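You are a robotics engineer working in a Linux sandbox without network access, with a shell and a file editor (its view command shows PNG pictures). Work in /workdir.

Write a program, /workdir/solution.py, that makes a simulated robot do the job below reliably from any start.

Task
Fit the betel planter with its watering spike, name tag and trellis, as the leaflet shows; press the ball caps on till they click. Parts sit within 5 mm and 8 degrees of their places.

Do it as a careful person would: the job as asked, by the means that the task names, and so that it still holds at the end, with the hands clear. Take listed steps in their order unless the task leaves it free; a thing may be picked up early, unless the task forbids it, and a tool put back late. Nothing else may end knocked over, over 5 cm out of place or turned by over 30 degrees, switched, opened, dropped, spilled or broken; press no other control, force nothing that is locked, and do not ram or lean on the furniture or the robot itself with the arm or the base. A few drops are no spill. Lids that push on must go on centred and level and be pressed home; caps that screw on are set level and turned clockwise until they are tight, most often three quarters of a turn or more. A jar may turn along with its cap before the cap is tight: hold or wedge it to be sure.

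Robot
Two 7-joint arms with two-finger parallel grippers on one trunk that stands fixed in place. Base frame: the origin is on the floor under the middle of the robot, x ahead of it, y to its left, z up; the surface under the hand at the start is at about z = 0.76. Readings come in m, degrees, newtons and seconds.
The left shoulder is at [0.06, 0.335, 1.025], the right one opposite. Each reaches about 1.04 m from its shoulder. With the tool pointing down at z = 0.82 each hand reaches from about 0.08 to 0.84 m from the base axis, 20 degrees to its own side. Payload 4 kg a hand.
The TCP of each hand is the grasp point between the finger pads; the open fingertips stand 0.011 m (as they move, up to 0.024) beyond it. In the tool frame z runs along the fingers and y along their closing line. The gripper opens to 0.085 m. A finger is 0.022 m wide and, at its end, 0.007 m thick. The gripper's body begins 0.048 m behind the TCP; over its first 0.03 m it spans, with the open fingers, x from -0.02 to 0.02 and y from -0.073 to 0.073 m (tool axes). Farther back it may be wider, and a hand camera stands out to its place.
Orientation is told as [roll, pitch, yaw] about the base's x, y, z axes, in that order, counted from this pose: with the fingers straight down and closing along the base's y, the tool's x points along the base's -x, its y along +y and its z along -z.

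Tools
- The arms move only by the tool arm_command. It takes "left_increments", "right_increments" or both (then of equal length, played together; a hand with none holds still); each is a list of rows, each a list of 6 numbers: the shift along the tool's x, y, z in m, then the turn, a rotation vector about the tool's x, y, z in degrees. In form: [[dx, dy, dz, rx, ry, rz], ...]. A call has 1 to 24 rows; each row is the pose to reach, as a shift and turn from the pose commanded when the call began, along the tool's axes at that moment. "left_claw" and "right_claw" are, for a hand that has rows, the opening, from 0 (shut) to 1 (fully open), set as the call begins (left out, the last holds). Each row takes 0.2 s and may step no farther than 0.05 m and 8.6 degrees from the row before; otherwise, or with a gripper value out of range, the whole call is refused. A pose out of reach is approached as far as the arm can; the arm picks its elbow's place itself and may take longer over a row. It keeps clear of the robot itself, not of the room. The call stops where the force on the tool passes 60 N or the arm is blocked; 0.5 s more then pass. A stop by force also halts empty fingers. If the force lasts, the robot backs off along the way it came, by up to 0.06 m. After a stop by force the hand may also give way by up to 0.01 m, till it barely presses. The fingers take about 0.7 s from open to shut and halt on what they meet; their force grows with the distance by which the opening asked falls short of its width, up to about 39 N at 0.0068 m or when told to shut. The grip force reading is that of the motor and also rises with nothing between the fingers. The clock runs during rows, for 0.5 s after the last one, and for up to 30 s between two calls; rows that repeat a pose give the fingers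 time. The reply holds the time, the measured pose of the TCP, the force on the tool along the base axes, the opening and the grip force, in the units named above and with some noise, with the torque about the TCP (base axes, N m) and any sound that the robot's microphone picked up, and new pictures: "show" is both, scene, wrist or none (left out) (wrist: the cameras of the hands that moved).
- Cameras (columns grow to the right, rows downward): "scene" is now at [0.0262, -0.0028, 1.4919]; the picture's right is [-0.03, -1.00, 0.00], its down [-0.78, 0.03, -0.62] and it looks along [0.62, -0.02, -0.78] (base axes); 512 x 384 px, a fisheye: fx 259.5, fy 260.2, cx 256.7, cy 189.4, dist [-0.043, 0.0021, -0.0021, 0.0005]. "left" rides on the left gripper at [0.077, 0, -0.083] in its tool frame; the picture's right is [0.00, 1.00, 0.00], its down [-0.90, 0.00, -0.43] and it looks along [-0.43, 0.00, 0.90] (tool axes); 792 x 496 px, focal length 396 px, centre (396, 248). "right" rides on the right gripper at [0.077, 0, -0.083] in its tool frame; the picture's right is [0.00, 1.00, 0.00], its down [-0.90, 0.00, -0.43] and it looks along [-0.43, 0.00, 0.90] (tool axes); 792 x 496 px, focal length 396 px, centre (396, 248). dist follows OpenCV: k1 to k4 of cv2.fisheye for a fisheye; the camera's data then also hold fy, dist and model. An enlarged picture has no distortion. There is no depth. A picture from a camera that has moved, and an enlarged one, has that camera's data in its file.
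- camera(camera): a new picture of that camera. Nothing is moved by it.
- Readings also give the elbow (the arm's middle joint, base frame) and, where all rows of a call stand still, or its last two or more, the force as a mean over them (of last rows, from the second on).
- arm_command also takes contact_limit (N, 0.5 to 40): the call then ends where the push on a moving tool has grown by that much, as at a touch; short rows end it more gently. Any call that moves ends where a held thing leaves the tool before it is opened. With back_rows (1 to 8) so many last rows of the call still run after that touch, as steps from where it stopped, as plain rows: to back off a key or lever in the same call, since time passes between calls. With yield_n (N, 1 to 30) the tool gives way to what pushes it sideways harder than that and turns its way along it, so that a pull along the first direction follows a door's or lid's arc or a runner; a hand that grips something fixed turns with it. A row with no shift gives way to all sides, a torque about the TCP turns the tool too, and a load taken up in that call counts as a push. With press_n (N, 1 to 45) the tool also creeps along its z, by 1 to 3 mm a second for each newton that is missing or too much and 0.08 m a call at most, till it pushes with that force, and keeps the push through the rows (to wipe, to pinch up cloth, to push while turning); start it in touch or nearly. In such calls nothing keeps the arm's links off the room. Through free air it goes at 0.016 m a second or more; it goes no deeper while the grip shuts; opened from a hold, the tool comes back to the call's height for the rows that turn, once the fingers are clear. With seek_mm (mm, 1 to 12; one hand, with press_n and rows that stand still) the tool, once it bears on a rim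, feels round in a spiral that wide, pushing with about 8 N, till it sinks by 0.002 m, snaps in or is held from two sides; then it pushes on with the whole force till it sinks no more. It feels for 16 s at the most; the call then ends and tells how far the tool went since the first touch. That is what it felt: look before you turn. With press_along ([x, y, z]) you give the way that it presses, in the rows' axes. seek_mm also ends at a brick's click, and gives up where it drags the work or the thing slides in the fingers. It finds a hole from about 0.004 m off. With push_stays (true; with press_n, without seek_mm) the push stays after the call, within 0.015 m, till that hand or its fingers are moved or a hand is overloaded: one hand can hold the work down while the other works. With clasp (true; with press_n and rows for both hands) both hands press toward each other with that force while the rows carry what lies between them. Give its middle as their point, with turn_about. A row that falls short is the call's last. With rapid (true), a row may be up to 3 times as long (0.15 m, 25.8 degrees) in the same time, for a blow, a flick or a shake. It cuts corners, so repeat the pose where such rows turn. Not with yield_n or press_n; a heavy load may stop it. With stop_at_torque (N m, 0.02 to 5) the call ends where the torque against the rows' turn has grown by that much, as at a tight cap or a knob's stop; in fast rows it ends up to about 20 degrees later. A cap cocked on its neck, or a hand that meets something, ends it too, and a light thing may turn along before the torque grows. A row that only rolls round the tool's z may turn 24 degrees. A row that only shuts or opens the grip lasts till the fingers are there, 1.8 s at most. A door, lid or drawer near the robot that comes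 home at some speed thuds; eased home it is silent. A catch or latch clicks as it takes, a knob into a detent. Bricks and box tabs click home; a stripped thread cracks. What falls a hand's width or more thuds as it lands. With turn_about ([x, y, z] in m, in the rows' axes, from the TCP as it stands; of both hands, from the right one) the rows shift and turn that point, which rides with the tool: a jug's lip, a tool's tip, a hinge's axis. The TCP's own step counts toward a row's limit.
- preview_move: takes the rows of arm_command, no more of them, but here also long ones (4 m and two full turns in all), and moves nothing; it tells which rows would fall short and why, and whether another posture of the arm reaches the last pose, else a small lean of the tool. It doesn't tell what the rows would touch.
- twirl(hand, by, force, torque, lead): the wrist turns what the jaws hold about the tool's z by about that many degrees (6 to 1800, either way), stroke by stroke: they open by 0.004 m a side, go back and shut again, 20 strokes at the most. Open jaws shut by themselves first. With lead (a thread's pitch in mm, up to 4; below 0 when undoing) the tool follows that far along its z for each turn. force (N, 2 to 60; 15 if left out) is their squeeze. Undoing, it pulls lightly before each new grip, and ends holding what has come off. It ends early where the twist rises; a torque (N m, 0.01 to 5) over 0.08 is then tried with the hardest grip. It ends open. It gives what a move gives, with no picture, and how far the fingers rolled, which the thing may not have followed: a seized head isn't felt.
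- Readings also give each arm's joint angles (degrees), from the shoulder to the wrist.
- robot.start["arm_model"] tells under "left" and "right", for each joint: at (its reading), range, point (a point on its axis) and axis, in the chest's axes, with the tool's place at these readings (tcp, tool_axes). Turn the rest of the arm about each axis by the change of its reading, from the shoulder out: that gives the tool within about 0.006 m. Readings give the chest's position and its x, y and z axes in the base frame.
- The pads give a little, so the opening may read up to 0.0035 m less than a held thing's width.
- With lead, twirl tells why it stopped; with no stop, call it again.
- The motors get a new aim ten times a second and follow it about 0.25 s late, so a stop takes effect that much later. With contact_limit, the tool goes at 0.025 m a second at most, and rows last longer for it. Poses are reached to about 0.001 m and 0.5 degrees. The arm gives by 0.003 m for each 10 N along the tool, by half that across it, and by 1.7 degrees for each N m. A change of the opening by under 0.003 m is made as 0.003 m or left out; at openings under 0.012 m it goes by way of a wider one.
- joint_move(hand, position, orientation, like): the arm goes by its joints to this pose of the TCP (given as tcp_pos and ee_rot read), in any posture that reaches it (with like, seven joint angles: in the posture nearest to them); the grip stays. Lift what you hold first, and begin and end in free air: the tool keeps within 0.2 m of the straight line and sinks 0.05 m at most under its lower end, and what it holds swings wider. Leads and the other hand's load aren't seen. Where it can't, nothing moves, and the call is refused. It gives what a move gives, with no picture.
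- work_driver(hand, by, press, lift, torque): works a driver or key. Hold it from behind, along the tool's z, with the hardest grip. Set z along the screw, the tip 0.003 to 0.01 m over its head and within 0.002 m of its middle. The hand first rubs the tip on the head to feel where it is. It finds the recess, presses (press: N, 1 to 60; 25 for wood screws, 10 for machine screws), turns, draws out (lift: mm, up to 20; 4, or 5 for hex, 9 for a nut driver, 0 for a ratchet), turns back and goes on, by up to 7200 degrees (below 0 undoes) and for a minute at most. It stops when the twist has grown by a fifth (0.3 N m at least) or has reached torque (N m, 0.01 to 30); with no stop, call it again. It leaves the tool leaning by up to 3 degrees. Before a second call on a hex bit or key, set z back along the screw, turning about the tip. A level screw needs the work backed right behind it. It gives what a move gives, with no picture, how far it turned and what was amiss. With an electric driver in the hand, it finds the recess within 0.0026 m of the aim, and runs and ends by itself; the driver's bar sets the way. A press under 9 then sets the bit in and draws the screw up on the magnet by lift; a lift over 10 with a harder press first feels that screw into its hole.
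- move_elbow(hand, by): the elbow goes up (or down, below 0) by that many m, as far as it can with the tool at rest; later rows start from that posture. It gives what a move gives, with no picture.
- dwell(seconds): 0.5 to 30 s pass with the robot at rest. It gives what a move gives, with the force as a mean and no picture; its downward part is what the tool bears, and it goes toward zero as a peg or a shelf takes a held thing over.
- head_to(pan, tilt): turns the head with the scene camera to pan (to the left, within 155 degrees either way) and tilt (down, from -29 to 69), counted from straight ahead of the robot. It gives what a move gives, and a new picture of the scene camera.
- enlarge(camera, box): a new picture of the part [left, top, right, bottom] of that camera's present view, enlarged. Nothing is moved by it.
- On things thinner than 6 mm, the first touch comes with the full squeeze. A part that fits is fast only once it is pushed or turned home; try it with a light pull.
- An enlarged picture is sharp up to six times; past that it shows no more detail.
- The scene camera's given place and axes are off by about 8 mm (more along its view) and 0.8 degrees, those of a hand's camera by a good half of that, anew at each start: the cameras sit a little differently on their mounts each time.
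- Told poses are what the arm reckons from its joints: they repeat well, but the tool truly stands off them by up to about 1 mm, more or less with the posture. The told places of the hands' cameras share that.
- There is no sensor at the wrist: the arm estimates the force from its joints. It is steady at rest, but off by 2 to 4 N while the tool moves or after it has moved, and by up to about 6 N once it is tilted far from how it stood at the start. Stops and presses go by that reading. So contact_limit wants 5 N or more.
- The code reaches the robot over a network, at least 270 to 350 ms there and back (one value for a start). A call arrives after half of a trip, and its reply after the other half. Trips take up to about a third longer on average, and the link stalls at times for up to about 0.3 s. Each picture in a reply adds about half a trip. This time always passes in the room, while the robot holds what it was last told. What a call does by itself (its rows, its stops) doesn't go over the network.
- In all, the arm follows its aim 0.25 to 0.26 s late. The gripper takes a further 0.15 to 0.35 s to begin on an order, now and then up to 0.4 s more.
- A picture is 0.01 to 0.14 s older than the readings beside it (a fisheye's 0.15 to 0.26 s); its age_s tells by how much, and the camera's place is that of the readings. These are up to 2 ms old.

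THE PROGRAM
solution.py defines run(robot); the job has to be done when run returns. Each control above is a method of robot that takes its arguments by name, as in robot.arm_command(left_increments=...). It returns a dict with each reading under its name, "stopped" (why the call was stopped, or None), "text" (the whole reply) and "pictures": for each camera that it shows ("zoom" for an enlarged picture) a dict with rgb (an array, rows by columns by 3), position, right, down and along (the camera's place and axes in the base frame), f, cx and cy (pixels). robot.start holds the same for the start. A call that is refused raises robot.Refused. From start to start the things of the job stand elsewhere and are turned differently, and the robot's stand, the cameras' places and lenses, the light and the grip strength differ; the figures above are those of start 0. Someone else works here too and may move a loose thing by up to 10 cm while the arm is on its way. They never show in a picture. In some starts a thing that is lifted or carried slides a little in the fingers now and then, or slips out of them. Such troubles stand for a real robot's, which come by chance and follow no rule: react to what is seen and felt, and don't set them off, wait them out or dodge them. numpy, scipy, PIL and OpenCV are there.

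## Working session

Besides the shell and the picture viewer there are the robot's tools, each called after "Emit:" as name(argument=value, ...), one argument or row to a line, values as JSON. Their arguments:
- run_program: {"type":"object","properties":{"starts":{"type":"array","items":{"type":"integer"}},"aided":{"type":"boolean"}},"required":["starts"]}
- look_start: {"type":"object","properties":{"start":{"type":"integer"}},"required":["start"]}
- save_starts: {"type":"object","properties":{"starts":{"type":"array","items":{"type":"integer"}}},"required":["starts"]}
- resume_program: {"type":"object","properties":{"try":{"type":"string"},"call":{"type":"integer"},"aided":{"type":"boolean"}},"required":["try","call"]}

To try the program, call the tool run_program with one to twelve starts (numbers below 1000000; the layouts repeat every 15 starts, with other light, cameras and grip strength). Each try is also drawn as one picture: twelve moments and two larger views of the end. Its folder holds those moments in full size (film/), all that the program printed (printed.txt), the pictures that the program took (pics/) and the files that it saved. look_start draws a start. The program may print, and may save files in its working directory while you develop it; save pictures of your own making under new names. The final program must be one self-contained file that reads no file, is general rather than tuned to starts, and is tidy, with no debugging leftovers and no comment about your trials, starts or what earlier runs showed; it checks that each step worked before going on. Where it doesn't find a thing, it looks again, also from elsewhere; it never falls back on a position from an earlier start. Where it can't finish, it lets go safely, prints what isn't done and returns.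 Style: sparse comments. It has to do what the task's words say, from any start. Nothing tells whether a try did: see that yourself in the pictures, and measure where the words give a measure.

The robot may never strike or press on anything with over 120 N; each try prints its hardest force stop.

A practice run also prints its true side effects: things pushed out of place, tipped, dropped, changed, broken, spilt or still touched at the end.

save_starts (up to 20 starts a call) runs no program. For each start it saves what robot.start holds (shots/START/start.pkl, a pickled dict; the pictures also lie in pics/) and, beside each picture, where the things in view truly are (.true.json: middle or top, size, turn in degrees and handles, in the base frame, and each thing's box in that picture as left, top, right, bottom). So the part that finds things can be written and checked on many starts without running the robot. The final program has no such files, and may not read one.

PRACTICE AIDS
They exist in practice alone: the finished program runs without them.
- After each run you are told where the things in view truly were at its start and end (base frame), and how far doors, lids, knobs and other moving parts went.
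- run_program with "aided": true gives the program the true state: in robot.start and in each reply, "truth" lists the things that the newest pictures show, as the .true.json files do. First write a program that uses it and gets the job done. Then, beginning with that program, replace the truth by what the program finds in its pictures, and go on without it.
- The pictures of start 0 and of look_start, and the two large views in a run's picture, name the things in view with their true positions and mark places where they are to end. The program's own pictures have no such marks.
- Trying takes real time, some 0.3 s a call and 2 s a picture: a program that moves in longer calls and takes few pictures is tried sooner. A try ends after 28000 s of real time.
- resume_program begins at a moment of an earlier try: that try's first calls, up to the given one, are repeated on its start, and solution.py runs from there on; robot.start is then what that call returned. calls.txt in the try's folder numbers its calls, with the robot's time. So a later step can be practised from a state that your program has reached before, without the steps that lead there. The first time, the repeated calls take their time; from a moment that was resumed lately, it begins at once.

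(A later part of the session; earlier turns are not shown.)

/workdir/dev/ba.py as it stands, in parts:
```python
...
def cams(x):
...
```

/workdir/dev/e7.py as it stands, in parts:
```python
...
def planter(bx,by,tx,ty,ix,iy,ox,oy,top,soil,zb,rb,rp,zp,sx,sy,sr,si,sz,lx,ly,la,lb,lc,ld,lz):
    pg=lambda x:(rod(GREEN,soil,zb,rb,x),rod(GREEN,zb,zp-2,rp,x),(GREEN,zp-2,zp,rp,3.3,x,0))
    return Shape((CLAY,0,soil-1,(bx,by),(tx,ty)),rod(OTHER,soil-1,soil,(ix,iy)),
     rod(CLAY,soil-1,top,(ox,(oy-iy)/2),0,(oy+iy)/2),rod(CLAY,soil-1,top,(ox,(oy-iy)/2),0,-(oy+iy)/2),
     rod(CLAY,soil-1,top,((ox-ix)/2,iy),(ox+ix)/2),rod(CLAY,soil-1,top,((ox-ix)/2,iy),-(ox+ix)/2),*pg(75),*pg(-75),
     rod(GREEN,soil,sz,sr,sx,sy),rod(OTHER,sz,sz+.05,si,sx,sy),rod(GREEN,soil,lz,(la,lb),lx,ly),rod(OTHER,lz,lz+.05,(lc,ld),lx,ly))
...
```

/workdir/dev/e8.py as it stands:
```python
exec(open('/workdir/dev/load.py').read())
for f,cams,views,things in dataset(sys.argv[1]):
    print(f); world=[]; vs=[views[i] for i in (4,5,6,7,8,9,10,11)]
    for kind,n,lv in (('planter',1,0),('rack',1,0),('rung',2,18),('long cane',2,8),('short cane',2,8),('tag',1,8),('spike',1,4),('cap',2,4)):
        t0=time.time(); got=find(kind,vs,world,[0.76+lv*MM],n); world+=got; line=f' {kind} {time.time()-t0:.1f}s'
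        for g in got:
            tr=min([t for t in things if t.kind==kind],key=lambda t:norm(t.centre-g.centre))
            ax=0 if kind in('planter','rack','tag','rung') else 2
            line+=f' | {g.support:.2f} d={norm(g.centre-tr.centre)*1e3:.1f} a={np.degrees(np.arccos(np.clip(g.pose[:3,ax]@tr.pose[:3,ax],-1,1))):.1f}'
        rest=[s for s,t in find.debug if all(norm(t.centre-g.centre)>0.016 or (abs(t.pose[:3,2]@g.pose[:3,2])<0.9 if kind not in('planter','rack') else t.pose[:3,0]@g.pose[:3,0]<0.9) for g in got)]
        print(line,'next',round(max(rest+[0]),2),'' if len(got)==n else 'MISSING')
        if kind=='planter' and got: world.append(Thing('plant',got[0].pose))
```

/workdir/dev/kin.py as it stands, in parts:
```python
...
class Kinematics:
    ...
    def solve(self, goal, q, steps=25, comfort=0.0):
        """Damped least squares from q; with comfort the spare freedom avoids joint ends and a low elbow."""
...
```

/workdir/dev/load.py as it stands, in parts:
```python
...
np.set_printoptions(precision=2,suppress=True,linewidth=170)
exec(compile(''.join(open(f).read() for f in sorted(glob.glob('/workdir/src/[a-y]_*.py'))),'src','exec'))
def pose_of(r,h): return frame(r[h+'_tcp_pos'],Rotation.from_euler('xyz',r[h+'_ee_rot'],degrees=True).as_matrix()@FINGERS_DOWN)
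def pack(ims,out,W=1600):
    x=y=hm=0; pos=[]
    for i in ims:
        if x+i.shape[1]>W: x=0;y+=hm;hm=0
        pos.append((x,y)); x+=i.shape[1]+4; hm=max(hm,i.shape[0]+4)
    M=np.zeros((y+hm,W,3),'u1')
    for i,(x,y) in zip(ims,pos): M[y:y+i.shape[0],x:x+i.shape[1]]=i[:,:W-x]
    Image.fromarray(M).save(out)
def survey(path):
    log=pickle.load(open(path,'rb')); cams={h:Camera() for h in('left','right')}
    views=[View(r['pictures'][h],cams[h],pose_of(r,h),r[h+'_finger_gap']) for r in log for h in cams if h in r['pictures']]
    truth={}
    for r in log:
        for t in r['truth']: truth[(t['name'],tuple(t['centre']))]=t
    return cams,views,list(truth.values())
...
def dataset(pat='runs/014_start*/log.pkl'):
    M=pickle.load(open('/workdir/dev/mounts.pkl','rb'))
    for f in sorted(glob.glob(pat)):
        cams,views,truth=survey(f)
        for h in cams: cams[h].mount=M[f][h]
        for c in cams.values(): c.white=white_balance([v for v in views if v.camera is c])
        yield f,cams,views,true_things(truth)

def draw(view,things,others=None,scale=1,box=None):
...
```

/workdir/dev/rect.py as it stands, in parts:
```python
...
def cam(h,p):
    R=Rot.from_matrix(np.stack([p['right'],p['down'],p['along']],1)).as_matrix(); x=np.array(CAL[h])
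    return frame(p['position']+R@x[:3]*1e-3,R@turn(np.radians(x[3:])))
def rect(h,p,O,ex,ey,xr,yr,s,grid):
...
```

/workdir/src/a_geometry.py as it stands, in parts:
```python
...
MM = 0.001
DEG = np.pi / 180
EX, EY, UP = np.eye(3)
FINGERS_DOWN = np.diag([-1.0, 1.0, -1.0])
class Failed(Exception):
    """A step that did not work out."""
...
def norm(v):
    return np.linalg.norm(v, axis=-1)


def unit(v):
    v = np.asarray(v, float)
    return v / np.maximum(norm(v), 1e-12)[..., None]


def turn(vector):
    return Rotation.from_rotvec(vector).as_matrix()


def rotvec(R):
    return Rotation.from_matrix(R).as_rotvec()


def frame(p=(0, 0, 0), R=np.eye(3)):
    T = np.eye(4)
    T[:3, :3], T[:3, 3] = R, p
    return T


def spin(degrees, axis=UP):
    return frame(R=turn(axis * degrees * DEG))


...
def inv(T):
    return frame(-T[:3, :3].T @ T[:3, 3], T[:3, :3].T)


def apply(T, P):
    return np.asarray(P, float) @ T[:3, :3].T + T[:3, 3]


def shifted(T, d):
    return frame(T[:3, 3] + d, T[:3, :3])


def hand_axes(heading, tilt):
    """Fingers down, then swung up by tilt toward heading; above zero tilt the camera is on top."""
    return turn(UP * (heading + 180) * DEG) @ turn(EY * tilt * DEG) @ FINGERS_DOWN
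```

View /workdir/pics/m.png

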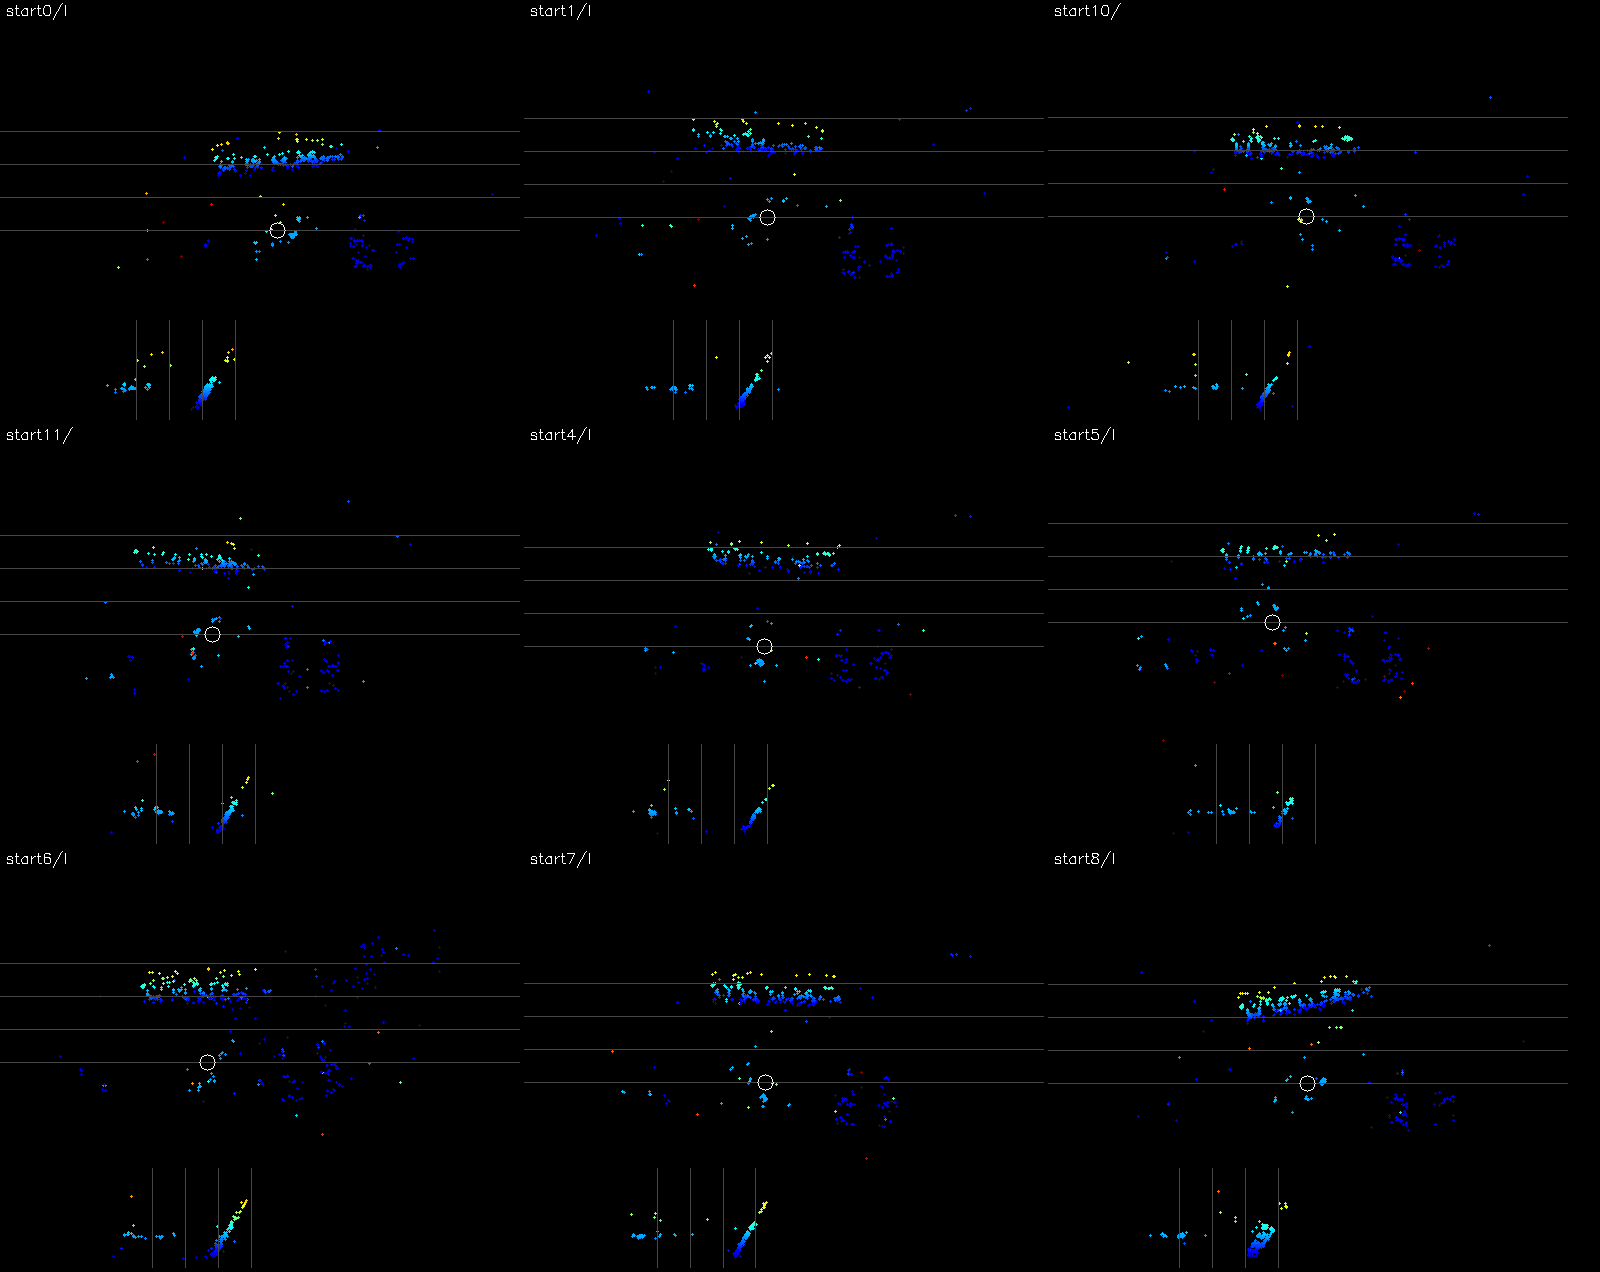

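```bash
cd /workdir
python - <<'E'
s=open('src/a_geometry.py').read()
s=s.replace('''    return np.linalg.norm(v, axis=-1)
''','''    return np.sqrt(np.einsum('...i,...i', v, v))


def cross(a, b):
    return a[..., [1, 2, 0]] * b[..., [2, 0, 1]] - a[..., [2, 0, 1]] * b[..., [1, 2, 0]]
''')
s=s.replace('''def hand_axes(heading, tilt):
    """Fingers down, then swung up by tilt toward heading; above zero tilt the camera is on top."""
    return turn(UP * (heading + 180) * DEG) @ turn(EY * tilt * DEG) @ FINGERS_DOWN
''','''def angle(A, B):
    return norm(rotvec(A[:3, :3].T @ B[:3, :3])) / DEG


def hand_pose(p, heading, tilt):
    """Fingers down, then swung up by tilt toward heading; above zero tilt the camera is on top."""
    return frame(p) @ spin(heading + 180) @ spin(tilt, EY) @ frame(R=FINGERS_DOWN)
''')
s=s.replace('''def shifted(T, d):
    return frame(T[:3, 3] + d, T[:3, :3])
''','''def shifted(T, d):
    T = np.array(T)
    T[..., :3, 3] += d
    return T
''')
open('src/a_geometry.py','w').write(s)
E
cat > src/b_shapes.py <<'E'
# ---------------------------------------------------------------- the things

GREEN, BAMBOO, YELLOW, CLAY, WOOD, HOLE, OTHER = range(7)


class Shape:
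    """Upright frusta, each (colour, z0, z1, size at z0, size at z1, x, y) in mm.

    A size is a radius or the half sides of a rectangle. An opening is a thin piece of colour HOLE.
    """

    def __init__(self, *pieces):
        pieces = [p + (0, 0)[len(p) - 5:] for p in pieces]
        self.colour = np.array([p[0] for p in pieces])
        self.round = np.array([np.isscalar(p[3]) for p in pieces])
        self.z = np.array([p[1:3] for p in pieces]) * MM
        self.size = np.array([[np.broadcast_to(s, 2) for s in p[3:5]] for p in pieces]) * MM
        self.xy = np.array([p[5:] for p in pieces]) * MM
        self.slope = (self.size[:, 1] - self.size[:, 0]) / np.diff(self.z)
        self.corners, self.faces = (np.array(a) for a in zip(*map(self._polytope, range(len(pieces)))))
        points = self.corners.reshape(-1, 3)
        self.centre = (points.min(0) + points.max(0)) / 2
        self.radius = norm(points - self.centre).max()

    def _polytope(self, i):
        a = np.arange(24) * 15 * DEG if self.round[i] else np.repeat(np.arange(4), 6) * 90 * DEG
        out = np.c_[np.cos(a), np.sin(a)]
        rim = out if self.round[i] else out + out[:, ::-1] * [-1, 1]
        corners = np.vstack([np.c_[self.xy[i] + rim * s, np.full(24, z)] for s, z in zip(self.size[i], self.z[i])])
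        slope = out ** 2 @ self.slope[i]
        sides = np.c_[out, -slope, out @ self.xy[i] + out ** 2 @ self.size[i, 0] - slope * self.z[i, 0]]
        faces = np.vstack([sides, [0, 0, -1, -self.z[i, 0]], [0, 0, 1, self.z[i, 1]]])
        return corners, faces / norm(faces[:, :3])[:, None]

    def distance(self, P):
        z = P[:, 2, None]
        size = self.size[:, 0] + self.slope * (np.clip(z, *self.z.T) - self.z[:, 0])[..., None]
        d = np.abs(P[:, None, :2] - self.xy)
        d = np.array([np.where(self.round, norm(d), d[..., 0]) - size[..., 0],
                      np.where(self.round, -1.0, d[..., 1] - size[..., 1]),
                      np.maximum(self.z[:, 0] - z, z - self.z[:, 1])])
        return (np.sqrt((np.maximum(d, 0) ** 2).sum(0)) + np.minimum(d.max(0), 0)).min(1)

    def cast(self, eye, rays, shrink):
        """Distance along each ray to the first piece, and its colour."""
        room = (self.faces[..., 3] - self.faces[..., :3] @ eye).astype('f4')[..., None] - shrink.astype('f4')
        rate = self.faces[..., :3].astype('f4') @ rays.T.astype('f4') + np.float32(1e-12)
        t = room / rate
        enter, leave = (t * (rate < 0)).max(1), np.where(rate > 0, t, np.inf).min(1)
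        enter[enter >= leave] = np.inf
        return enter.min(0), self.colour[enter.argmin(0)]

    @functools.cache
    def samples(self, step):
        """Points and tangents on the rims and corners, and the (piece, height) of points for round pieces' limbs."""
        def shares(length, least, most):
            n = int(np.clip(length / step, least, most))
            return (np.arange(n) + 0.5) / n

        points, tangents, limbs = [], [], []
        for i, corners in enumerate(self.corners):
            if self.round[i]:
                limbs += [(i, s * np.ptp(self.z[i])) for s in shares(np.ptp(self.z[i]), 1, 24)]
                for r, z in zip(self.size[i, :, 0], self.z[i]):
                    a = 2 * np.pi * shares(2 * np.pi * r, 8, 48)
                    points.append(np.c_[self.xy[i] + r * np.c_[np.cos(a), np.sin(a)], np.full(len(a), z)])
                    tangents.append(np.c_[-np.sin(a), np.cos(a), 0 * a])
            else:
                low, high = corners[::6].reshape(2, 4, 3)
                for a, b in zip([*low, *high, *low], [*np.roll(low, 1, 0), *np.roll(high, 1, 0), *high]):
                    points.append(a + np.outer(shares(norm(b - a), 1, 24), b - a))
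                    tangents.append(np.tile(unit(b - a), (len(points[-1]), 1)))
        return np.vstack(points), np.vstack(tangents), np.array(limbs).reshape(-1, 2)

    def edges(self, eye, step):
        points, tangents, limbs = self.samples(step)
        i, height = np.tile(limbs[:, 0].astype(int), 2), np.tile(limbs[:, 1], 2)
        r, slope, to_eye = self.size[i, 0, 0], self.slope[i, 0], eye[:2] - self.xy[i]
        ratio = (r + slope * (eye[2] - self.z[i, 0])) / np.maximum(norm(to_eye), 1e-9)
        a = np.arctan2(to_eye[:, 1], to_eye[:, 0]) + np.arccos(ratio.clip(-1, 1)) * np.repeat([1, -1], len(limbs))
        out, seen = np.c_[np.cos(a), np.sin(a)], np.abs(ratio) < 1
        return (np.vstack([points, np.c_[self.xy[i] + out * (r + slope * height)[:, None], self.z[i, 0] + height][seen]]),
                np.vstack([tangents, unit(np.c_[out * slope[:, None], np.ones(len(i))])[seen]]))


def rod(colour, z0, z1, size, x=0, y=0):
    return colour, z0, z1, size, size, x, y


def hole(z, size, x=0, y=0):
    return rod(HOLE, z - 0.05, z + 0.05, size, x, y)


def pin(z0, z1, x=0):
    return rod(GREEN, z0, z1 - 2, 4.5, x), (GREEN, z1 - 2, z1, 4.5, 3.5, x, 0)


SOCKET, SLOT, PEGS = (-36, -30), (34, -34), (-75, 75)
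STAND_PEGS = (-85, 60), (0, 60), (-85, -30), (0, -30)
SHAPES = {
    'planter': Shape(
        (CLAY, 0, 74, (96, 51), (103, 57)), rod(OTHER, 74, 75, (98, 52)),
        *(rod(CLAY, 74, 82, (105, 4), 0, y) for y in (-56, 56)), *(rod(CLAY, 74, 82, (3.5, 52), x) for x in (-101.5, 101.5)),
        *(piece for x in PEGS for piece in (rod(GREEN, 75, 90, 9, x), *pin(90, 115, x))),
        rod(GREEN, 75, 80, 12.6, *SOCKET), hole(80, 8.6, *SOCKET),
        rod(GREEN, 75, 80.5, (9.5, 5.5), *SLOT), hole(80.5, (6.5, 2.5), *SLOT)),
    'plant': Shape(rod(OTHER, 75, 105, 4, 0, 10), rod(OTHER, 105, 165, (45, 10), 0, 12),
                   (OTHER, 165, 187, (45, 10), (20, 8), 0, 14)),
    'rack': Shape(
        rod(OTHER, 0, 8, (150, 110)), *(rod(WOOD, 8, 18, (4, 55), x, -40) for x in (-50, 50)),
        rod(WOOD, 8, 45, 14.7, -60, 65), hole(45, 8.7, -60, 65), rod(WOOD, 8, 38, (12.5, 8.3), 60, 65)),
    'stand': Shape(rod(OTHER, 0, 8, (150, 110)), *(rod(OTHER, 8, 30, 4.5, *xy) for xy in STAND_PEGS)),
    'leaflet': Shape(rod(OTHER, 0, 320, (30, 230), 25)),
    'clutter': Shape(rod(OTHER, 0, 230, (150, 800), 150)),
    'unknown': Shape(rod(OTHER, 0, 210, (400, 800), 400)),
    'spike': Shape((CLAY, 0, 11, 4, 8), rod(CLAY, 11, 31, 8), (CLAY, 31, 44, 8, 18), rod(CLAY, 44, 68, 18), hole(68, 14.8)),
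    'tag': Shape((YELLOW, 0, 8, (1.5, 2), (6, 2)), rod(YELLOW, 8, 52, (6, 2)), rod(YELLOW, 52, 78, (23, 2))),
    'long cane': Shape(rod(BAMBOO, 0, 110, 8.5), *pin(110, 143)),
    'short cane': Shape(rod(BAMBOO, 0, 70, 8.5), *pin(70, 89)),
    'rung': Shape(rod(BAMBOO, 0, 8, (95, 11)), *(hole(z, 5.4, x) for z in (0, 8) for x in PEGS)),
    'cap': Shape(rod(GREEN, 0, 12, 8.5), (GREEN, 12, 16, 8.5, 11.3), rod(GREEN, 16, 25.5, 11.3),
                 (GREEN, 25.5, 31, 11.3, 4.5), hole(0, 5.2)),
}

# Per kind: its main colour, and the ways it can rest as (roll, tilt, the yaws to try).
LOOKS = {
    'planter': (CLAY, [(0, 0, range(0, 360, 8))]),
    'rack': (WOOD, [(0, 0, range(0, 360, 6))]),
    'spike': (CLAY, [(0, 0, [0]), (0, 180, [0]), (0, 75, range(0, 360, 20))]),
    'tag': (YELLOW, [(0, 0, range(0, 180, 12)), (90, 0, range(0, 360, 15))]),
    'long cane': (BAMBOO, [(0, 0, [0]), (0, 90, range(0, 360, 8))]),
    'short cane': (BAMBOO, [(0, 0, [0]), (0, 90, range(0, 360, 12))]),
    'rung': (BAMBOO, [(0, 0, range(0, 180, 6)), (90, 0, range(0, 180, 6))]),
    'cap': (GREEN, [(0, 0, [0]), (0, 180, [0]), (0, 92, range(0, 360, 30)), (0, 141, range(0, 360, 45))]),
}


class Thing:
    def __init__(self, kind, pose):
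        self.kind, self.shape, self.pose = kind, SHAPES[kind], pose

    @property
    def centre(self):
        return apply(self.pose, self.shape.centre)

    @property
    def surface(self):
        return apply(self.pose, self.shape.edges(EX, 8 * MM)[0])


def cast(things, eye, rays, shrink):
    depth, colour = np.full(len(rays), np.inf), np.full(len(rays), OTHER)
    for thing in things:
        to = thing.centre - eye
        near = np.flatnonzero(to @ to - np.maximum(rays @ to, 0) ** 2 < thing.shape.radius ** 2)
        if len(near):
            R = thing.pose[:3, :3]
            t, c = thing.shape.cast((eye - thing.pose[:3, 3]) @ R, rays[near] @ R, shrink[near])
            first = t < depth[near]
            depth[near[first]], colour[near[first]] = t[first], c[first]
    return depth, colour


def clearance(P, radius, things, table):
    """The free room round each ball; beyond 4 cm it is not told exactly."""
    room = P[..., 2] - table
    for thing in things:
        near = norm(P - thing.centre) - radius < thing.shape.radius + 0.04
        if near.any():
            room[near] = np.minimum(room[near], thing.shape.distance(apply(inv(thing.pose), P[near])))
    return room - radius


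def finger_reach(gap):
    """How far the fingertips stand beyond the TCP."""
    return (np.sqrt(57.5 ** 2 - (gap / MM / 2 - 5.7) ** 2) - 33) * MM


def finger_balls(gap):
    """Both fingers and their linkage as balls (x, y, z, radius) in the tool frame."""
    y, z, swing = gap / MM / 2, finger_reach(gap) / MM, 0.68 - 0.8 * gap / 0.085
    heel, knuckle = np.array([y + 25.5, z - 51]), np.array([30.6 + 31.7 * np.cos(swing), 31.7 * np.sin(swing) - 83.5])
    pivot, root = np.array([y + 7.5, z - 44.5]), np.array([13.2, -77.5])
    balls = [(x, y + 3.5, z - back, 3.5) for x in (-8, -2.7, 2.7, 8) for back in (3, 9, 15, 21, 27, 33)]
    balls += [(x, y + out, z - back, r) for x in (-6, 6) for out, back, r in ((8, 22, 5), (10, 33, 7), (17, 43, 8))]
    balls += [(x, *(heel + (knuckle - heel) * s), 9) for x in (-6, 6) for s in (0, 0.33, 0.67, 1)]
    balls += [(x, *(pivot + (root - pivot) * s), 7) for x in (-12, 0, 12) for s in (0, 0.3, 0.6)]
    balls = np.array(balls) * MM
    return np.vstack([balls, balls * [1, -1, 1, 1]])


# The palm, the wrist, and the camera with its housing.
BODY_BALLS = MM * np.array(
    [(0, y, -85, 24) for y in (-35, 35)] + [(0, 0, -100, 38), (0, 0, -125, 42)] + [(0, 0, -z, 50) for z in (165, 210, 255)]
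    + [(-42, 0, -z, 28) for z in (92, 122)] + [(80, y, -85, 29) for y in (-8, 8)] + [(50, 0, -105, 22)]
    + [(56, y, -140, 35) for y in (-24, 24)])


E
cat > src/c_vision.py <<'E'
# ---------------------------------------------------------------- vision

# Per colour: hue, its tolerance, and the saturations between which it becomes certain.
COLOURS = np.array([(133, 24, 0.15, 0.3), (39.5, 5.5, 0.18, 0.33), (47.5, 5, 0.3, 0.5),
                    (14, 6, 0.22, 0.42), (31, 5, 0.18, 0.33)], 'f4')


def likeness(hsv, colour):
    hue, width, pale, sure = np.moveaxis(COLOURS[colour], -1, 0)
    off = np.square((hsv[..., 0] - hue) / width)
    return ((hsv[..., 1] - pale) / (sure - pale)).clip(0, 1) * (hsv[..., 2] / 12 - 1).clip(0, 1) / (1 + off * off * off)


def told_pose(picture):
    axes = np.stack([picture['right'], picture['down'], picture['along']], 1)
    return frame(picture['position'], Rotation.from_matrix(axes).as_matrix())


class Camera:
    """A hand camera: its told place on the hand, its error on the mount and its colour cast."""

    def __init__(self, picture, hand):
        self.on_hand, self.mount, self.white = inv(hand) @ told_pose(picture), np.eye(4), np.ones(3, 'f4')
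        self.lens = {key: picture[key] for key in ('rgb', 'f', 'cx', 'cy')}


class View:
    """A hand camera's picture, or without one, what it would see from that pose of the hand."""

    def __init__(self, camera, hand, gap, picture=None):
        lens = picture or camera.lens
        self.camera, self.hand, self.rgb, self.f = camera, hand, np.asarray(lens['rgb']), lens['f']
        self.middle, self.size = np.array([lens['cx'], lens['cy']]) - 0.5, np.array(self.rgb.shape[1::-1])
        balls = finger_balls(gap)
        self.fingers, self.held = np.c_[apply(hand, balls[:, :3]), balls[:, 3]], []

    @property
    def pose(self):
        return self.hand @ self.camera.on_hand @ self.camera.mount

    @property
    def eye(self):
        return self.pose[:3, 3]

    @functools.cached_property
    def image(self):
        return cv2.GaussianBlur(self.rgb.astype('f4') / self.camera.white, (0, 0), 0.7)

    def project(self, P):
        pose = self.pose
        c = (P - pose[:3, 3]) @ pose[:3, :3]
        return self.middle + self.f * c[..., :2] / np.maximum(c[..., 2:], MM)

    def rays(self, pixels):
        pose = self.pose
        return (pixels - self.middle) / self.f @ pose[:3, :2].T + pose[:3, 2]

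    def hit(self, pixels, z):
        """Where the pixels' rays meet the level z."""
        rays, eye = self.rays(pixels), self.eye
        return eye + rays * ((z - eye[2]) / np.minimum(rays[..., 2], -1e-3))[..., None]

    def shows(self, P):
        eye, pixels = self.eye, self.project(P)
        to = self.fingers[:, :3] - eye
        along = unit(P - eye) @ to.T
        hidden = (along ** 2 > norm(to) ** 2 - self.fingers[:, 3] ** 2) & (along < norm(P - eye)[:, None])
        return ((pixels > 3) & (pixels < self.size - 4)).all(1) & ~hidden.any(1)

    def paint(self, thing, scale):
        """The thing's pieces as (colour, polygon), farthest first."""
        shape = thing.shape
        order = np.argsort(-np.abs(shape.z.mean(1) - apply(inv(thing.pose), self.eye)[2]))
        corners = (self.project(apply(thing.pose, shape.corners)).clip(-2000, 3000) + 0.5) * scale - 0.5
        return [(int(shape.colour[i]), cv2.convexHull(corners[i].round().astype('i4'))[:, 0])
                for i in order if shape.colour[i] != HOLE]

    def outline(self, thing, others, only=None):
        """The thing's visible edges: points, directions across them, and the colours behind and ahead."""
        eye = self.eye
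        pixel = norm(thing.centre - eye) / self.f
        P, tangent = thing.shape.edges(apply(inv(thing.pose), eye), round(3 * pixel / MM + 0.5) * MM)
        P = apply(thing.pose, P)
        across = cross(tangent @ thing.pose[:3, :3].T, unit(P - eye))
        keep = self.shows(P) & (norm(across) > 0.15)
        P, across = P[keep], unit(across[keep])
        beside = across * max(1.2 * pixel, 0.5 * MM)
        world = [thing] + [other for other in others + self.held if other is not thing]
        depth, colours = cast(world, eye, unit(np.vstack([P, P - beside, P + beside]) - eye),
                              np.repeat([0.2 * MM, 0, 0], len(P)))
        colours = colours.reshape(3, -1)[1:].T
        own = np.isin(colours, only or thing.shape.colour) & (colours < HOLE)
        keep = (depth[:len(P)] > norm(P - eye) - 0.5 * MM) & (colours[:, 0] != colours[:, 1]) & own.any(1)
        return P[keep], across[keep], colours[keep]

    def edge_evidence(self, P, across, colours, reach):
        """Offsets across each edge, and at each of them its sharpness and the expected change of colour."""
        pixels = self.project(P)
        step = (self.project(P + across * MM) - pixels) / MM
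        offsets = np.maximum(0.5 / norm(step), reach / 20)[:, None] * np.arange(-24, 25)
        at = (pixels[:, None] + offsets[..., None] * step[:, None]).astype('f4')
        strip = cv2.remap(self.image, at, None, cv2.INTER_LINEAR, borderMode=cv2.BORDER_REPLICATE)
        hsv, colours = cv2.cvtColor(strip, cv2.COLOR_RGB2HSV), colours.T[..., None]
        behind, ahead = likeness(hsv, np.minimum(colours, WOOD)) * (colours < HOLE)
        darker = np.log((hsv[:, :-8, 2] + 3) / (hsv[:, 8:, 2] + 3)) * ((colours[1] == HOLE) * 1.5 - (colours[0] == HOLE) * 1.5)
        own = np.maximum(behind[:, :-8], ahead[:, 8:])
        change = np.max([behind[:, :-8] - behind[:, 8:], ahead[:, 8:] - ahead[:, :-8], own * darker], 0).clip(0, 1)
        slope = norm(strip[:, 5:-3] - strip[:, 3:-5]) * own * (0.15 + change)
        return offsets[:, 4:-4], slope / (slope.max(1, keepdims=True) + 6), change


def fit(thing, views, others, slack, axes=np.eye(3), reach=5 * MM, only=None):
    """Moves the thing onto its edges in the views; slack is its freedom in mm and degrees along axes.

    Returns the share of its outline that the pictures bear out.
    """
    slack, moved = np.repeat([MM, DEG], 3) * slack, np.zeros(6)
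    for span in (reach, reach * 0.5, reach * 0.25):
        centre, rows, seeing = thing.centre, [], []
        for view in views:
            P, across, colours = view.outline(thing, others, only)
            if len(P):
                seeing.append(view)
                rows.append((np.c_[across @ axes, cross(P - centre, across) @ axes], norm(P - view.eye) / view.f,
                             *view.edge_evidence(P, across, colours, span)))
        if sum(len(r[0]) for r in rows) < 10:
            return 0.0
        J, pixel, offsets, evidence, change = (np.concatenate(a) for a in zip(*rows))
        views, step, each, noise = seeing, np.zeros(6), np.arange(len(J)), 0.6 * pixel + 0.3 * MM
        for width in span * np.array([1, 0.7, 0.5, 0.35, 0.25]):
            width = np.maximum(width, noise)
            off = (offsets - (J @ step)[:, None]) / width[:, None]
            best = (evidence * np.exp(-off ** 2 / 2)).argmax(1).clip(1, offsets.shape[1] - 2)
            a, b, c = (evidence[each, best + k] for k in (-1, 0, 1))
            peak = ((a - c) / np.minimum(2 * (a - 2 * b + c), -1e-6)).clip(-1, 1)
            found = offsets[each, best] + peak * (offsets[:, 1] - offsets[:, 0])
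            weight = b / (1 + ((found - J @ step) / width) ** 2) ** 2 / noise ** 2
            step = np.linalg.solve(J.T * weight @ J + np.diag(slack ** -2), J.T * weight @ found - moved / slack ** 2)
        moved += step
        R = turn(axes @ step[3:])
        thing.pose = frame(centre + axes @ step[:3] - R @ centre, R) @ thing.pose
    borne_out = np.minimum(2 * change[each, best], 1) * np.exp(-((found - J @ step) / noise) ** 2 / 2)
    return borne_out.sum() / (len(J) + 10)


@functools.cache
def resting_axes(roll, tilt, yaw):
    return Rotation.from_euler('xyz', [roll, tilt, yaw], degrees=True).as_matrix()


def guesses(kind, view, others, levels, within):
    """Scored resting poses that match the colours which the other things leave unexplained."""
    shape, (main, rests) = SHAPES[kind], LOOKS[kind]
    scale = min(1.0, max(view.eye[2] - levels[0], 0.05) / view.f / (0.8 * MM + shape.radius / 45))
    hsv = cv2.cvtColor(cv2.resize(view.image, None, fx=scale, fy=scale, interpolation=cv2.INTER_AREA), cv2.COLOR_RGB2HSV)
    like = {colour: likeness(hsv, colour) for colour in set(shape.colour) - {HOLE, OTHER}}
    explained = np.zeros(hsv.shape[:2], 'u1')
    for other in others:
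        if main in other.shape.colour:
            for colour, polygon in view.paint(other, scale):
                if colour == main:
                    cv2.fillConvexPoly(explained, polygon, 1)
    like[main][cv2.dilate(explained, np.ones((3, 3))) > 0] *= 0.4
    _, _, stats, middles = cv2.connectedComponentsWithStats((like[main] > 0.55).astype('u1'))
    pixels, found = (middles + 0.5) / scale - 0.5, []
    least = 300 if kind == 'planter' else 15
    blobs = [b for b in 1 + np.argsort(-stats[1:, 4]) if stats[b, 4] > least and within(view.hit(pixels[b], levels[0]))]
    for blob, level, (roll, tilt, yaws) in itertools.product(blobs[:6], levels, rests):
        z = level - ((shape.corners - shape.centre) @ resting_axes(roll, tilt, 0)[2]).min()
        spot, scored = view.hit(pixels[blob], z), []
        for R in (resting_axes(roll, tilt, yaw) for yaw in yaws):
            score, shift = match(view.paint(Thing(kind, frame(spot - R @ shape.centre, R)), scale), like, stats[blob])
            scored.append((score, frame(view.hit(pixels[blob] + shift / scale, z) - R @ shape.centre, R)))
        found += [s for i, s in enumerate(scored) if s[0] >= max(0.15, scored[i - 1][0], scored[(i + 1) % len(scored)][0])]
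    return found


def match(polygons, like, blob):
    """Slides painted polygons over a blob; returns the best score and its shift."""
    points = np.vstack([p for _, p in polygons])
    corner, size = points.min(0) - 3, np.ptp(points, axis=0) + 7
    if size.max() > 400:
        return 0.0, np.zeros(2)
    stencil = np.full(size[::-1], OTHER, 'u1')
    for colour, polygon in polygons:
        cv2.fillConvexPoly(stencil, polygon - corner, colour)
    play = np.minimum(np.abs(blob[2:4] - size) // 2 + size // 6 + 2, 60)
    window, score = tuple(int(n) for n in size + 2 * play), 0
    for colour, seen in like.items():
        inside = (stencil == colour).astype('f4')
        seen = cv2.warpAffine(seen, np.c_[np.eye(2), play - corner], window, flags=cv2.INTER_NEAREST)
        score = score + cv2.matchTemplate(seen, 2 * inside - 0.7 * cv2.dilate(inside, np.ones((7, 7))), cv2.TM_CCORR)
    _, best, _, at = cv2.minMaxLoc(score)
    return best / 1.3 / max((stencil != OTHER).sum(), 1), at - play


def find(kind, views, others, table, levels, count, within):
    """Up to count things of this kind that the views show besides the others, the surest first."""
    downward = [view for view in views if view.pose[2, 2] < -0.87] or views
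    poses = sorted((g for view in downward for g in guesses(kind, view, others, levels, within)), key=lambda g: -g[0])
    lean, tried, fitted = 0.1 if kind in ('planter', 'rack') else 8, [], []
    for _, pose in poses:
        thing = Thing(kind, pose)
        if len(tried) >= 6 + 6 * count or any(
                norm(thing.centre - t.centre) < 8 * MM and angle(pose, t.pose) < 25 for t in tried):
            continue
        tried.append(Thing(kind, pose))
        support = fit(thing, views, others, (10, 10, 6, lean, lean, 10), reach=9 * MM)
        if support > 0.25:
            support = fit(thing, views, others, (3, 3, 3, lean, lean, 5), reach=3 * MM)
        if support > 0.4 and -8 * MM < clearance(thing.surface, 0, [], table).min() and clearance(
                thing.surface, 0, others, table).min() < 13 * MM:
            fitted.append((support, thing))
    things = []
    for support, thing in sorted(fitted, key=lambda f: -f[0]):
        if len(things) < count and clearance(thing.centre[None], 0, things, 0)[0] > 4 * MM:
            things.append(thing)
            thing.support = support  #dev
    find.debug = fitted  #dev
    return things


def white_balance(views):
    pixels = np.vstack([view.rgb[::4, ::4].reshape(-1, 3) for view in views]).astype('f4')
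    pixels = pixels[(pixels.max(1) < 245) & (pixels.min(1) > 50)]
    return np.median(pixels / pixels[:, 1:2], 0)


def common_marks(views):
    """For each two views, the pixels at which they show the same spots."""
    sift, found, pairs = cv2.SIFT_create(1500, contrastThreshold=0.02), [], []
    for view in views:
        keys, marks = sift.detectAndCompute(cv2.cvtColor(view.rgb, cv2.COLOR_RGB2GRAY), None)
        if len(keys) > 20:
            found.append((view, np.array([k.pt for k in keys]) - 0.25, marks))
    for (a, pixels_a, marks_a), (b, pixels_b, marks_b) in itertools.combinations(found, 2):
        matches = np.array([(m.queryIdx, m.trainIdx) for m, n in cv2.BFMatcher().knnMatch(marks_a, marks_b, k=2)
                            if m.distance < 0.8 * n.distance], int).reshape(-1, 2)
        pairs.append((a, pixels_a[matches[:, 0]], b, pixels_b[matches[:, 1]]))
    return pairs


def calibrate(cameras, pairs, table):
    """Fits the cameras' mounts and the table's height so that the cloth's pattern agrees in all views."""
    flat = []
    for a, u, b, v in pairs:
        close = np.flatnonzero(norm(a.hit(u, table) - b.hit(v, table)) < 0.03)
        if len(close) >= 15:
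            close = close[::1 + len(close) // 80]
            flat.append((a, u[close], b, v[close]))

    def misfit(x):
        for camera, error in zip(cameras, x[1:].reshape(-1, 6)):
            camera.mount = frame(error[:3] * MM, turn(error[3:] * 0.1 * DEG))
        z = table + x[0] * MM
        return np.concatenate([(a.hit(u, z) - b.hit(v, z))[:, :2].ravel() / MM for a, u, b, v in flat] + [x / 20])

    x = np.zeros(1 + 6 * len(cameras))
    for scale in (4, 1, 0.5):
        x = least_squares(misfit, x, loss='cauchy', f_scale=scale, max_nfev=15).x
    log('calibration', x, np.median(np.abs(misfit(x))), len(flat))  #dev
    if np.median(np.abs(misfit(x))) > 2 or len(flat) < 6:
        raise Failed('the cameras do not agree on the table')
    return table + x[0] * MM


def leaflet_pose(pairs, table, behind):
    """The plane through most of the raised marks beyond x = behind; None if there is none."""
    points = []
    for a, u, b, v in pairs:
        ray_a, ray_b, base = unit(a.rays(u)), unit(b.rays(v)), b.eye - a.eye
        n = cross(ray_a, ray_b)
        P = a.eye + ray_a * ((cross(base, ray_b) * n).sum(1) / (norm(n) ** 2 + 1e-9))[:, None]
        points.append(P[(np.abs(unit(n) @ base) < 2 * MM) & (norm(n) > 0.12) & (P[:, 2] > table + 0.02)
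                        & (P[:, 2] < table + 0.3) & (P[:, 0] > behind) & (P[:, 0] < behind + 0.4)])
    P = np.vstack(points)
    best = P[:0], None
    for yaw, tilt in itertools.product(range(-30, 31, 2), range(0, 46, 3)):
        R = resting_axes(0, tilt, yaw)
        close = np.abs((P @ R[:, 0])[:, None] - P[::3] @ R[:, 0]) < 5 * MM
        if close.size and close.sum(0).max() > len(best[0]):
            best = P[close[:, close.sum(0).argmax()]], R
    P, R = best
    if len(P) < 30:
        return None
    middle = R @ np.percentile(P @ R, [3, 97], axis=0).mean(0)
    return frame(middle + R[:, 2] * (table - middle[2]) / R[2, 2], R)


E
python - <<'E'
s=open('/workdir/dev/load.py').read()
s=s.replace("exec(compile","def log(*a): pass\nexec(compile")
s=s.replace("cams={h:Camera() for h in('left','right')}","cams={h:Camera(log[0]['pictures'][h],pose_of(log[0],h)) for h in('left','right')}")
s=s.replace("View(r['pictures'][h],cams[h],pose_of(r,h),r[h+'_finger_gap'])","View(cams[h],told_pose(r['pictures'][h])@inv(cams[h].on_hand),r[h+'_finger_gap'],r['pictures'][h])")
open('/workdir/dev/load.py','w').write(s)
s=open('/workdir/dev/e8.py').read()
s=s.replace("find(kind,vs,world,[0.76+lv*MM],n)","find(kind,vs,world,0.76,[0.76+lv*MM],n,lambda p:0.3<p[0]<1.0 and abs(p[1])<0.85)")
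open('/workdir/dev/e8.py','w').write(s)
E
python dev/e8.py 'runs/014_start[0167]/log.pkl'
```

```text
runs/014_start0/log.pkl
 planter 3.3s | 0.78 d=1.1 a=0.3 next 0.61 
 rack 1.1s | 0.61 d=1.7 a=0.1 next 0 
 rung 1.6s | 0.84 d=1.4 a=179.9 | 0.81 d=1.5 a=179.8 next 0.75 
 long cane 1.5s | 0.87 d=0.8 a=0.3 | 0.85 d=0.9 a=0.2 next 0 
 short cane 1.0s | 0.85 d=1.1 a=0.3 | 0.77 d=0.7 a=0.4 next 0 
 tag 0.4s | 0.66 d=4.0 a=176.9 next 0 
 spike 0.7s | 0.84 d=1.8 a=0.1 next 0.43 
 cap 1.0s | 0.80 d=0.7 a=0.3 | 0.77 d=0.8 a=0.6 next 0.61 
runs/014_start1/log.pkl
 planter 3.0s | 0.77 d=0.3 a=0.1 next 0.63 
 rack 1.5s | 0.64 d=0.7 a=0.3 next 0 
 rung 1.7s | 0.82 d=0.8 a=179.6 | 0.82 d=0.9 a=179.3 next 0.69 
 long cane 1.4s | 0.88 d=0.5 a=0.1 | 0.82 d=0.4 a=0.2 next 0.42 
 short cane 1.0s | 0.86 d=0.3 a=0.1 | 0.86 d=0.3 a=0.2 next 0.65 
 tag 0.5s | 0.78 d=1.9 a=178.9 next 0 
 spike 0.9s | 0.80 d=0.8 a=0.6 next 0 
 cap 1.0s | 0.84 d=0.5 a=40.1 | 0.80 d=1.1 a=4.2 next 0.65 
runs/014_start6/log.pkl
 planter 2.6s | 0.72 d=0.8 a=0.5 next 0.55 
 rack 1.8s | 0.68 d=1.4 a=0.3 next 0 
 rung 1.6s | 0.88 d=1.0 a=179.8 | 0.85 d=0.9 a=179.8 next 0.71 
 long cane 1.2s | 0.88 d=2.1 a=0.4 | 0.80 d=1.3 a=0.1 next 0 
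 short cane 0.9s | 0.84 d=2.5 a=0.3 | 0.81 d=2.2 a=0.7 next 0.71 
 tag 0.6s | 0.86 d=0.6 a=179.4 next 0 
 spike 0.7s | 0.87 d=1.2 a=0.2 next 0 
 cap 1.0s | 0.80 d=2.2 a=2.8 | 0.79 d=3.8 a=9.0 next 0.71 
runs/014_start7/log.pkl
 planter 2.2s | 0.72 d=0.8 a=0.2 next 0.55 
 rack 1.6s | 0.69 d=0.4 a=0.2 next 0 
 rung 1.4s | 0.89 d=1.1 a=179.7 | 0.87 d=0.7 a=179.8 next 0.72 
 long cane 1.1s | 0.84 d=1.4 a=0.2 | 0.79 d=1.3 a=0.4 next 0 
 short cane 0.9s | 0.84 d=1.4 a=0.5 | 0.82 d=1.2 a=0.2 next 0.41 
 tag 0.4s | 0.80 d=0.8 a=179.5 next 0 
 spike 0.8s | 0.89 d=0.6 a=0.5 next 0 
 cap 0.8s | 0.82 d=1.2 a=41.1 | 0.82 d=0.6 a=3.1 next 0.65 
```

```bash
cd /workdir && cat > dev/e10.py <<'E'
exec(open('/workdir/dev/load.py').read())
ims=[]
for f,cams,views,things in dataset('runs/014_start[17]/log.pkl'):
    vs=[views[i] for i in (4,5,6,7,8,9,10,11)]; world=[t for t in things if t.kind!='cap']
    got=find('cap',vs,world,0.76,[0.764],2,lambda p:0.3<p[0]<1.0 and abs(p[1])<0.85)
    for g in got:
        print(g.centre,g.pose[:3,2],np.degrees(np.arccos(g.pose[2,2])))
        for v in views[2::2]:
            if v.shows(g.centre[None])[0]: ims.append(draw(v,[g],world,box=(g.centre,0.03,260)))
pack(ims,'pics/m.png')
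E
python dev/e10.py
```

```text
[0.7  0.3  0.77] [ 0.32  0.51 -0.8 ] 143.37473197740917
[0.63 0.5  0.78] [-0.91 -0.42 -0.04] 92.38667651001163
[0.44 0.44 0.77] [0.9  0.4  0.18] 79.35119117228916
[0.55 0.36 0.78] [ 0.75  0.64 -0.15] 98.76619026244359
```

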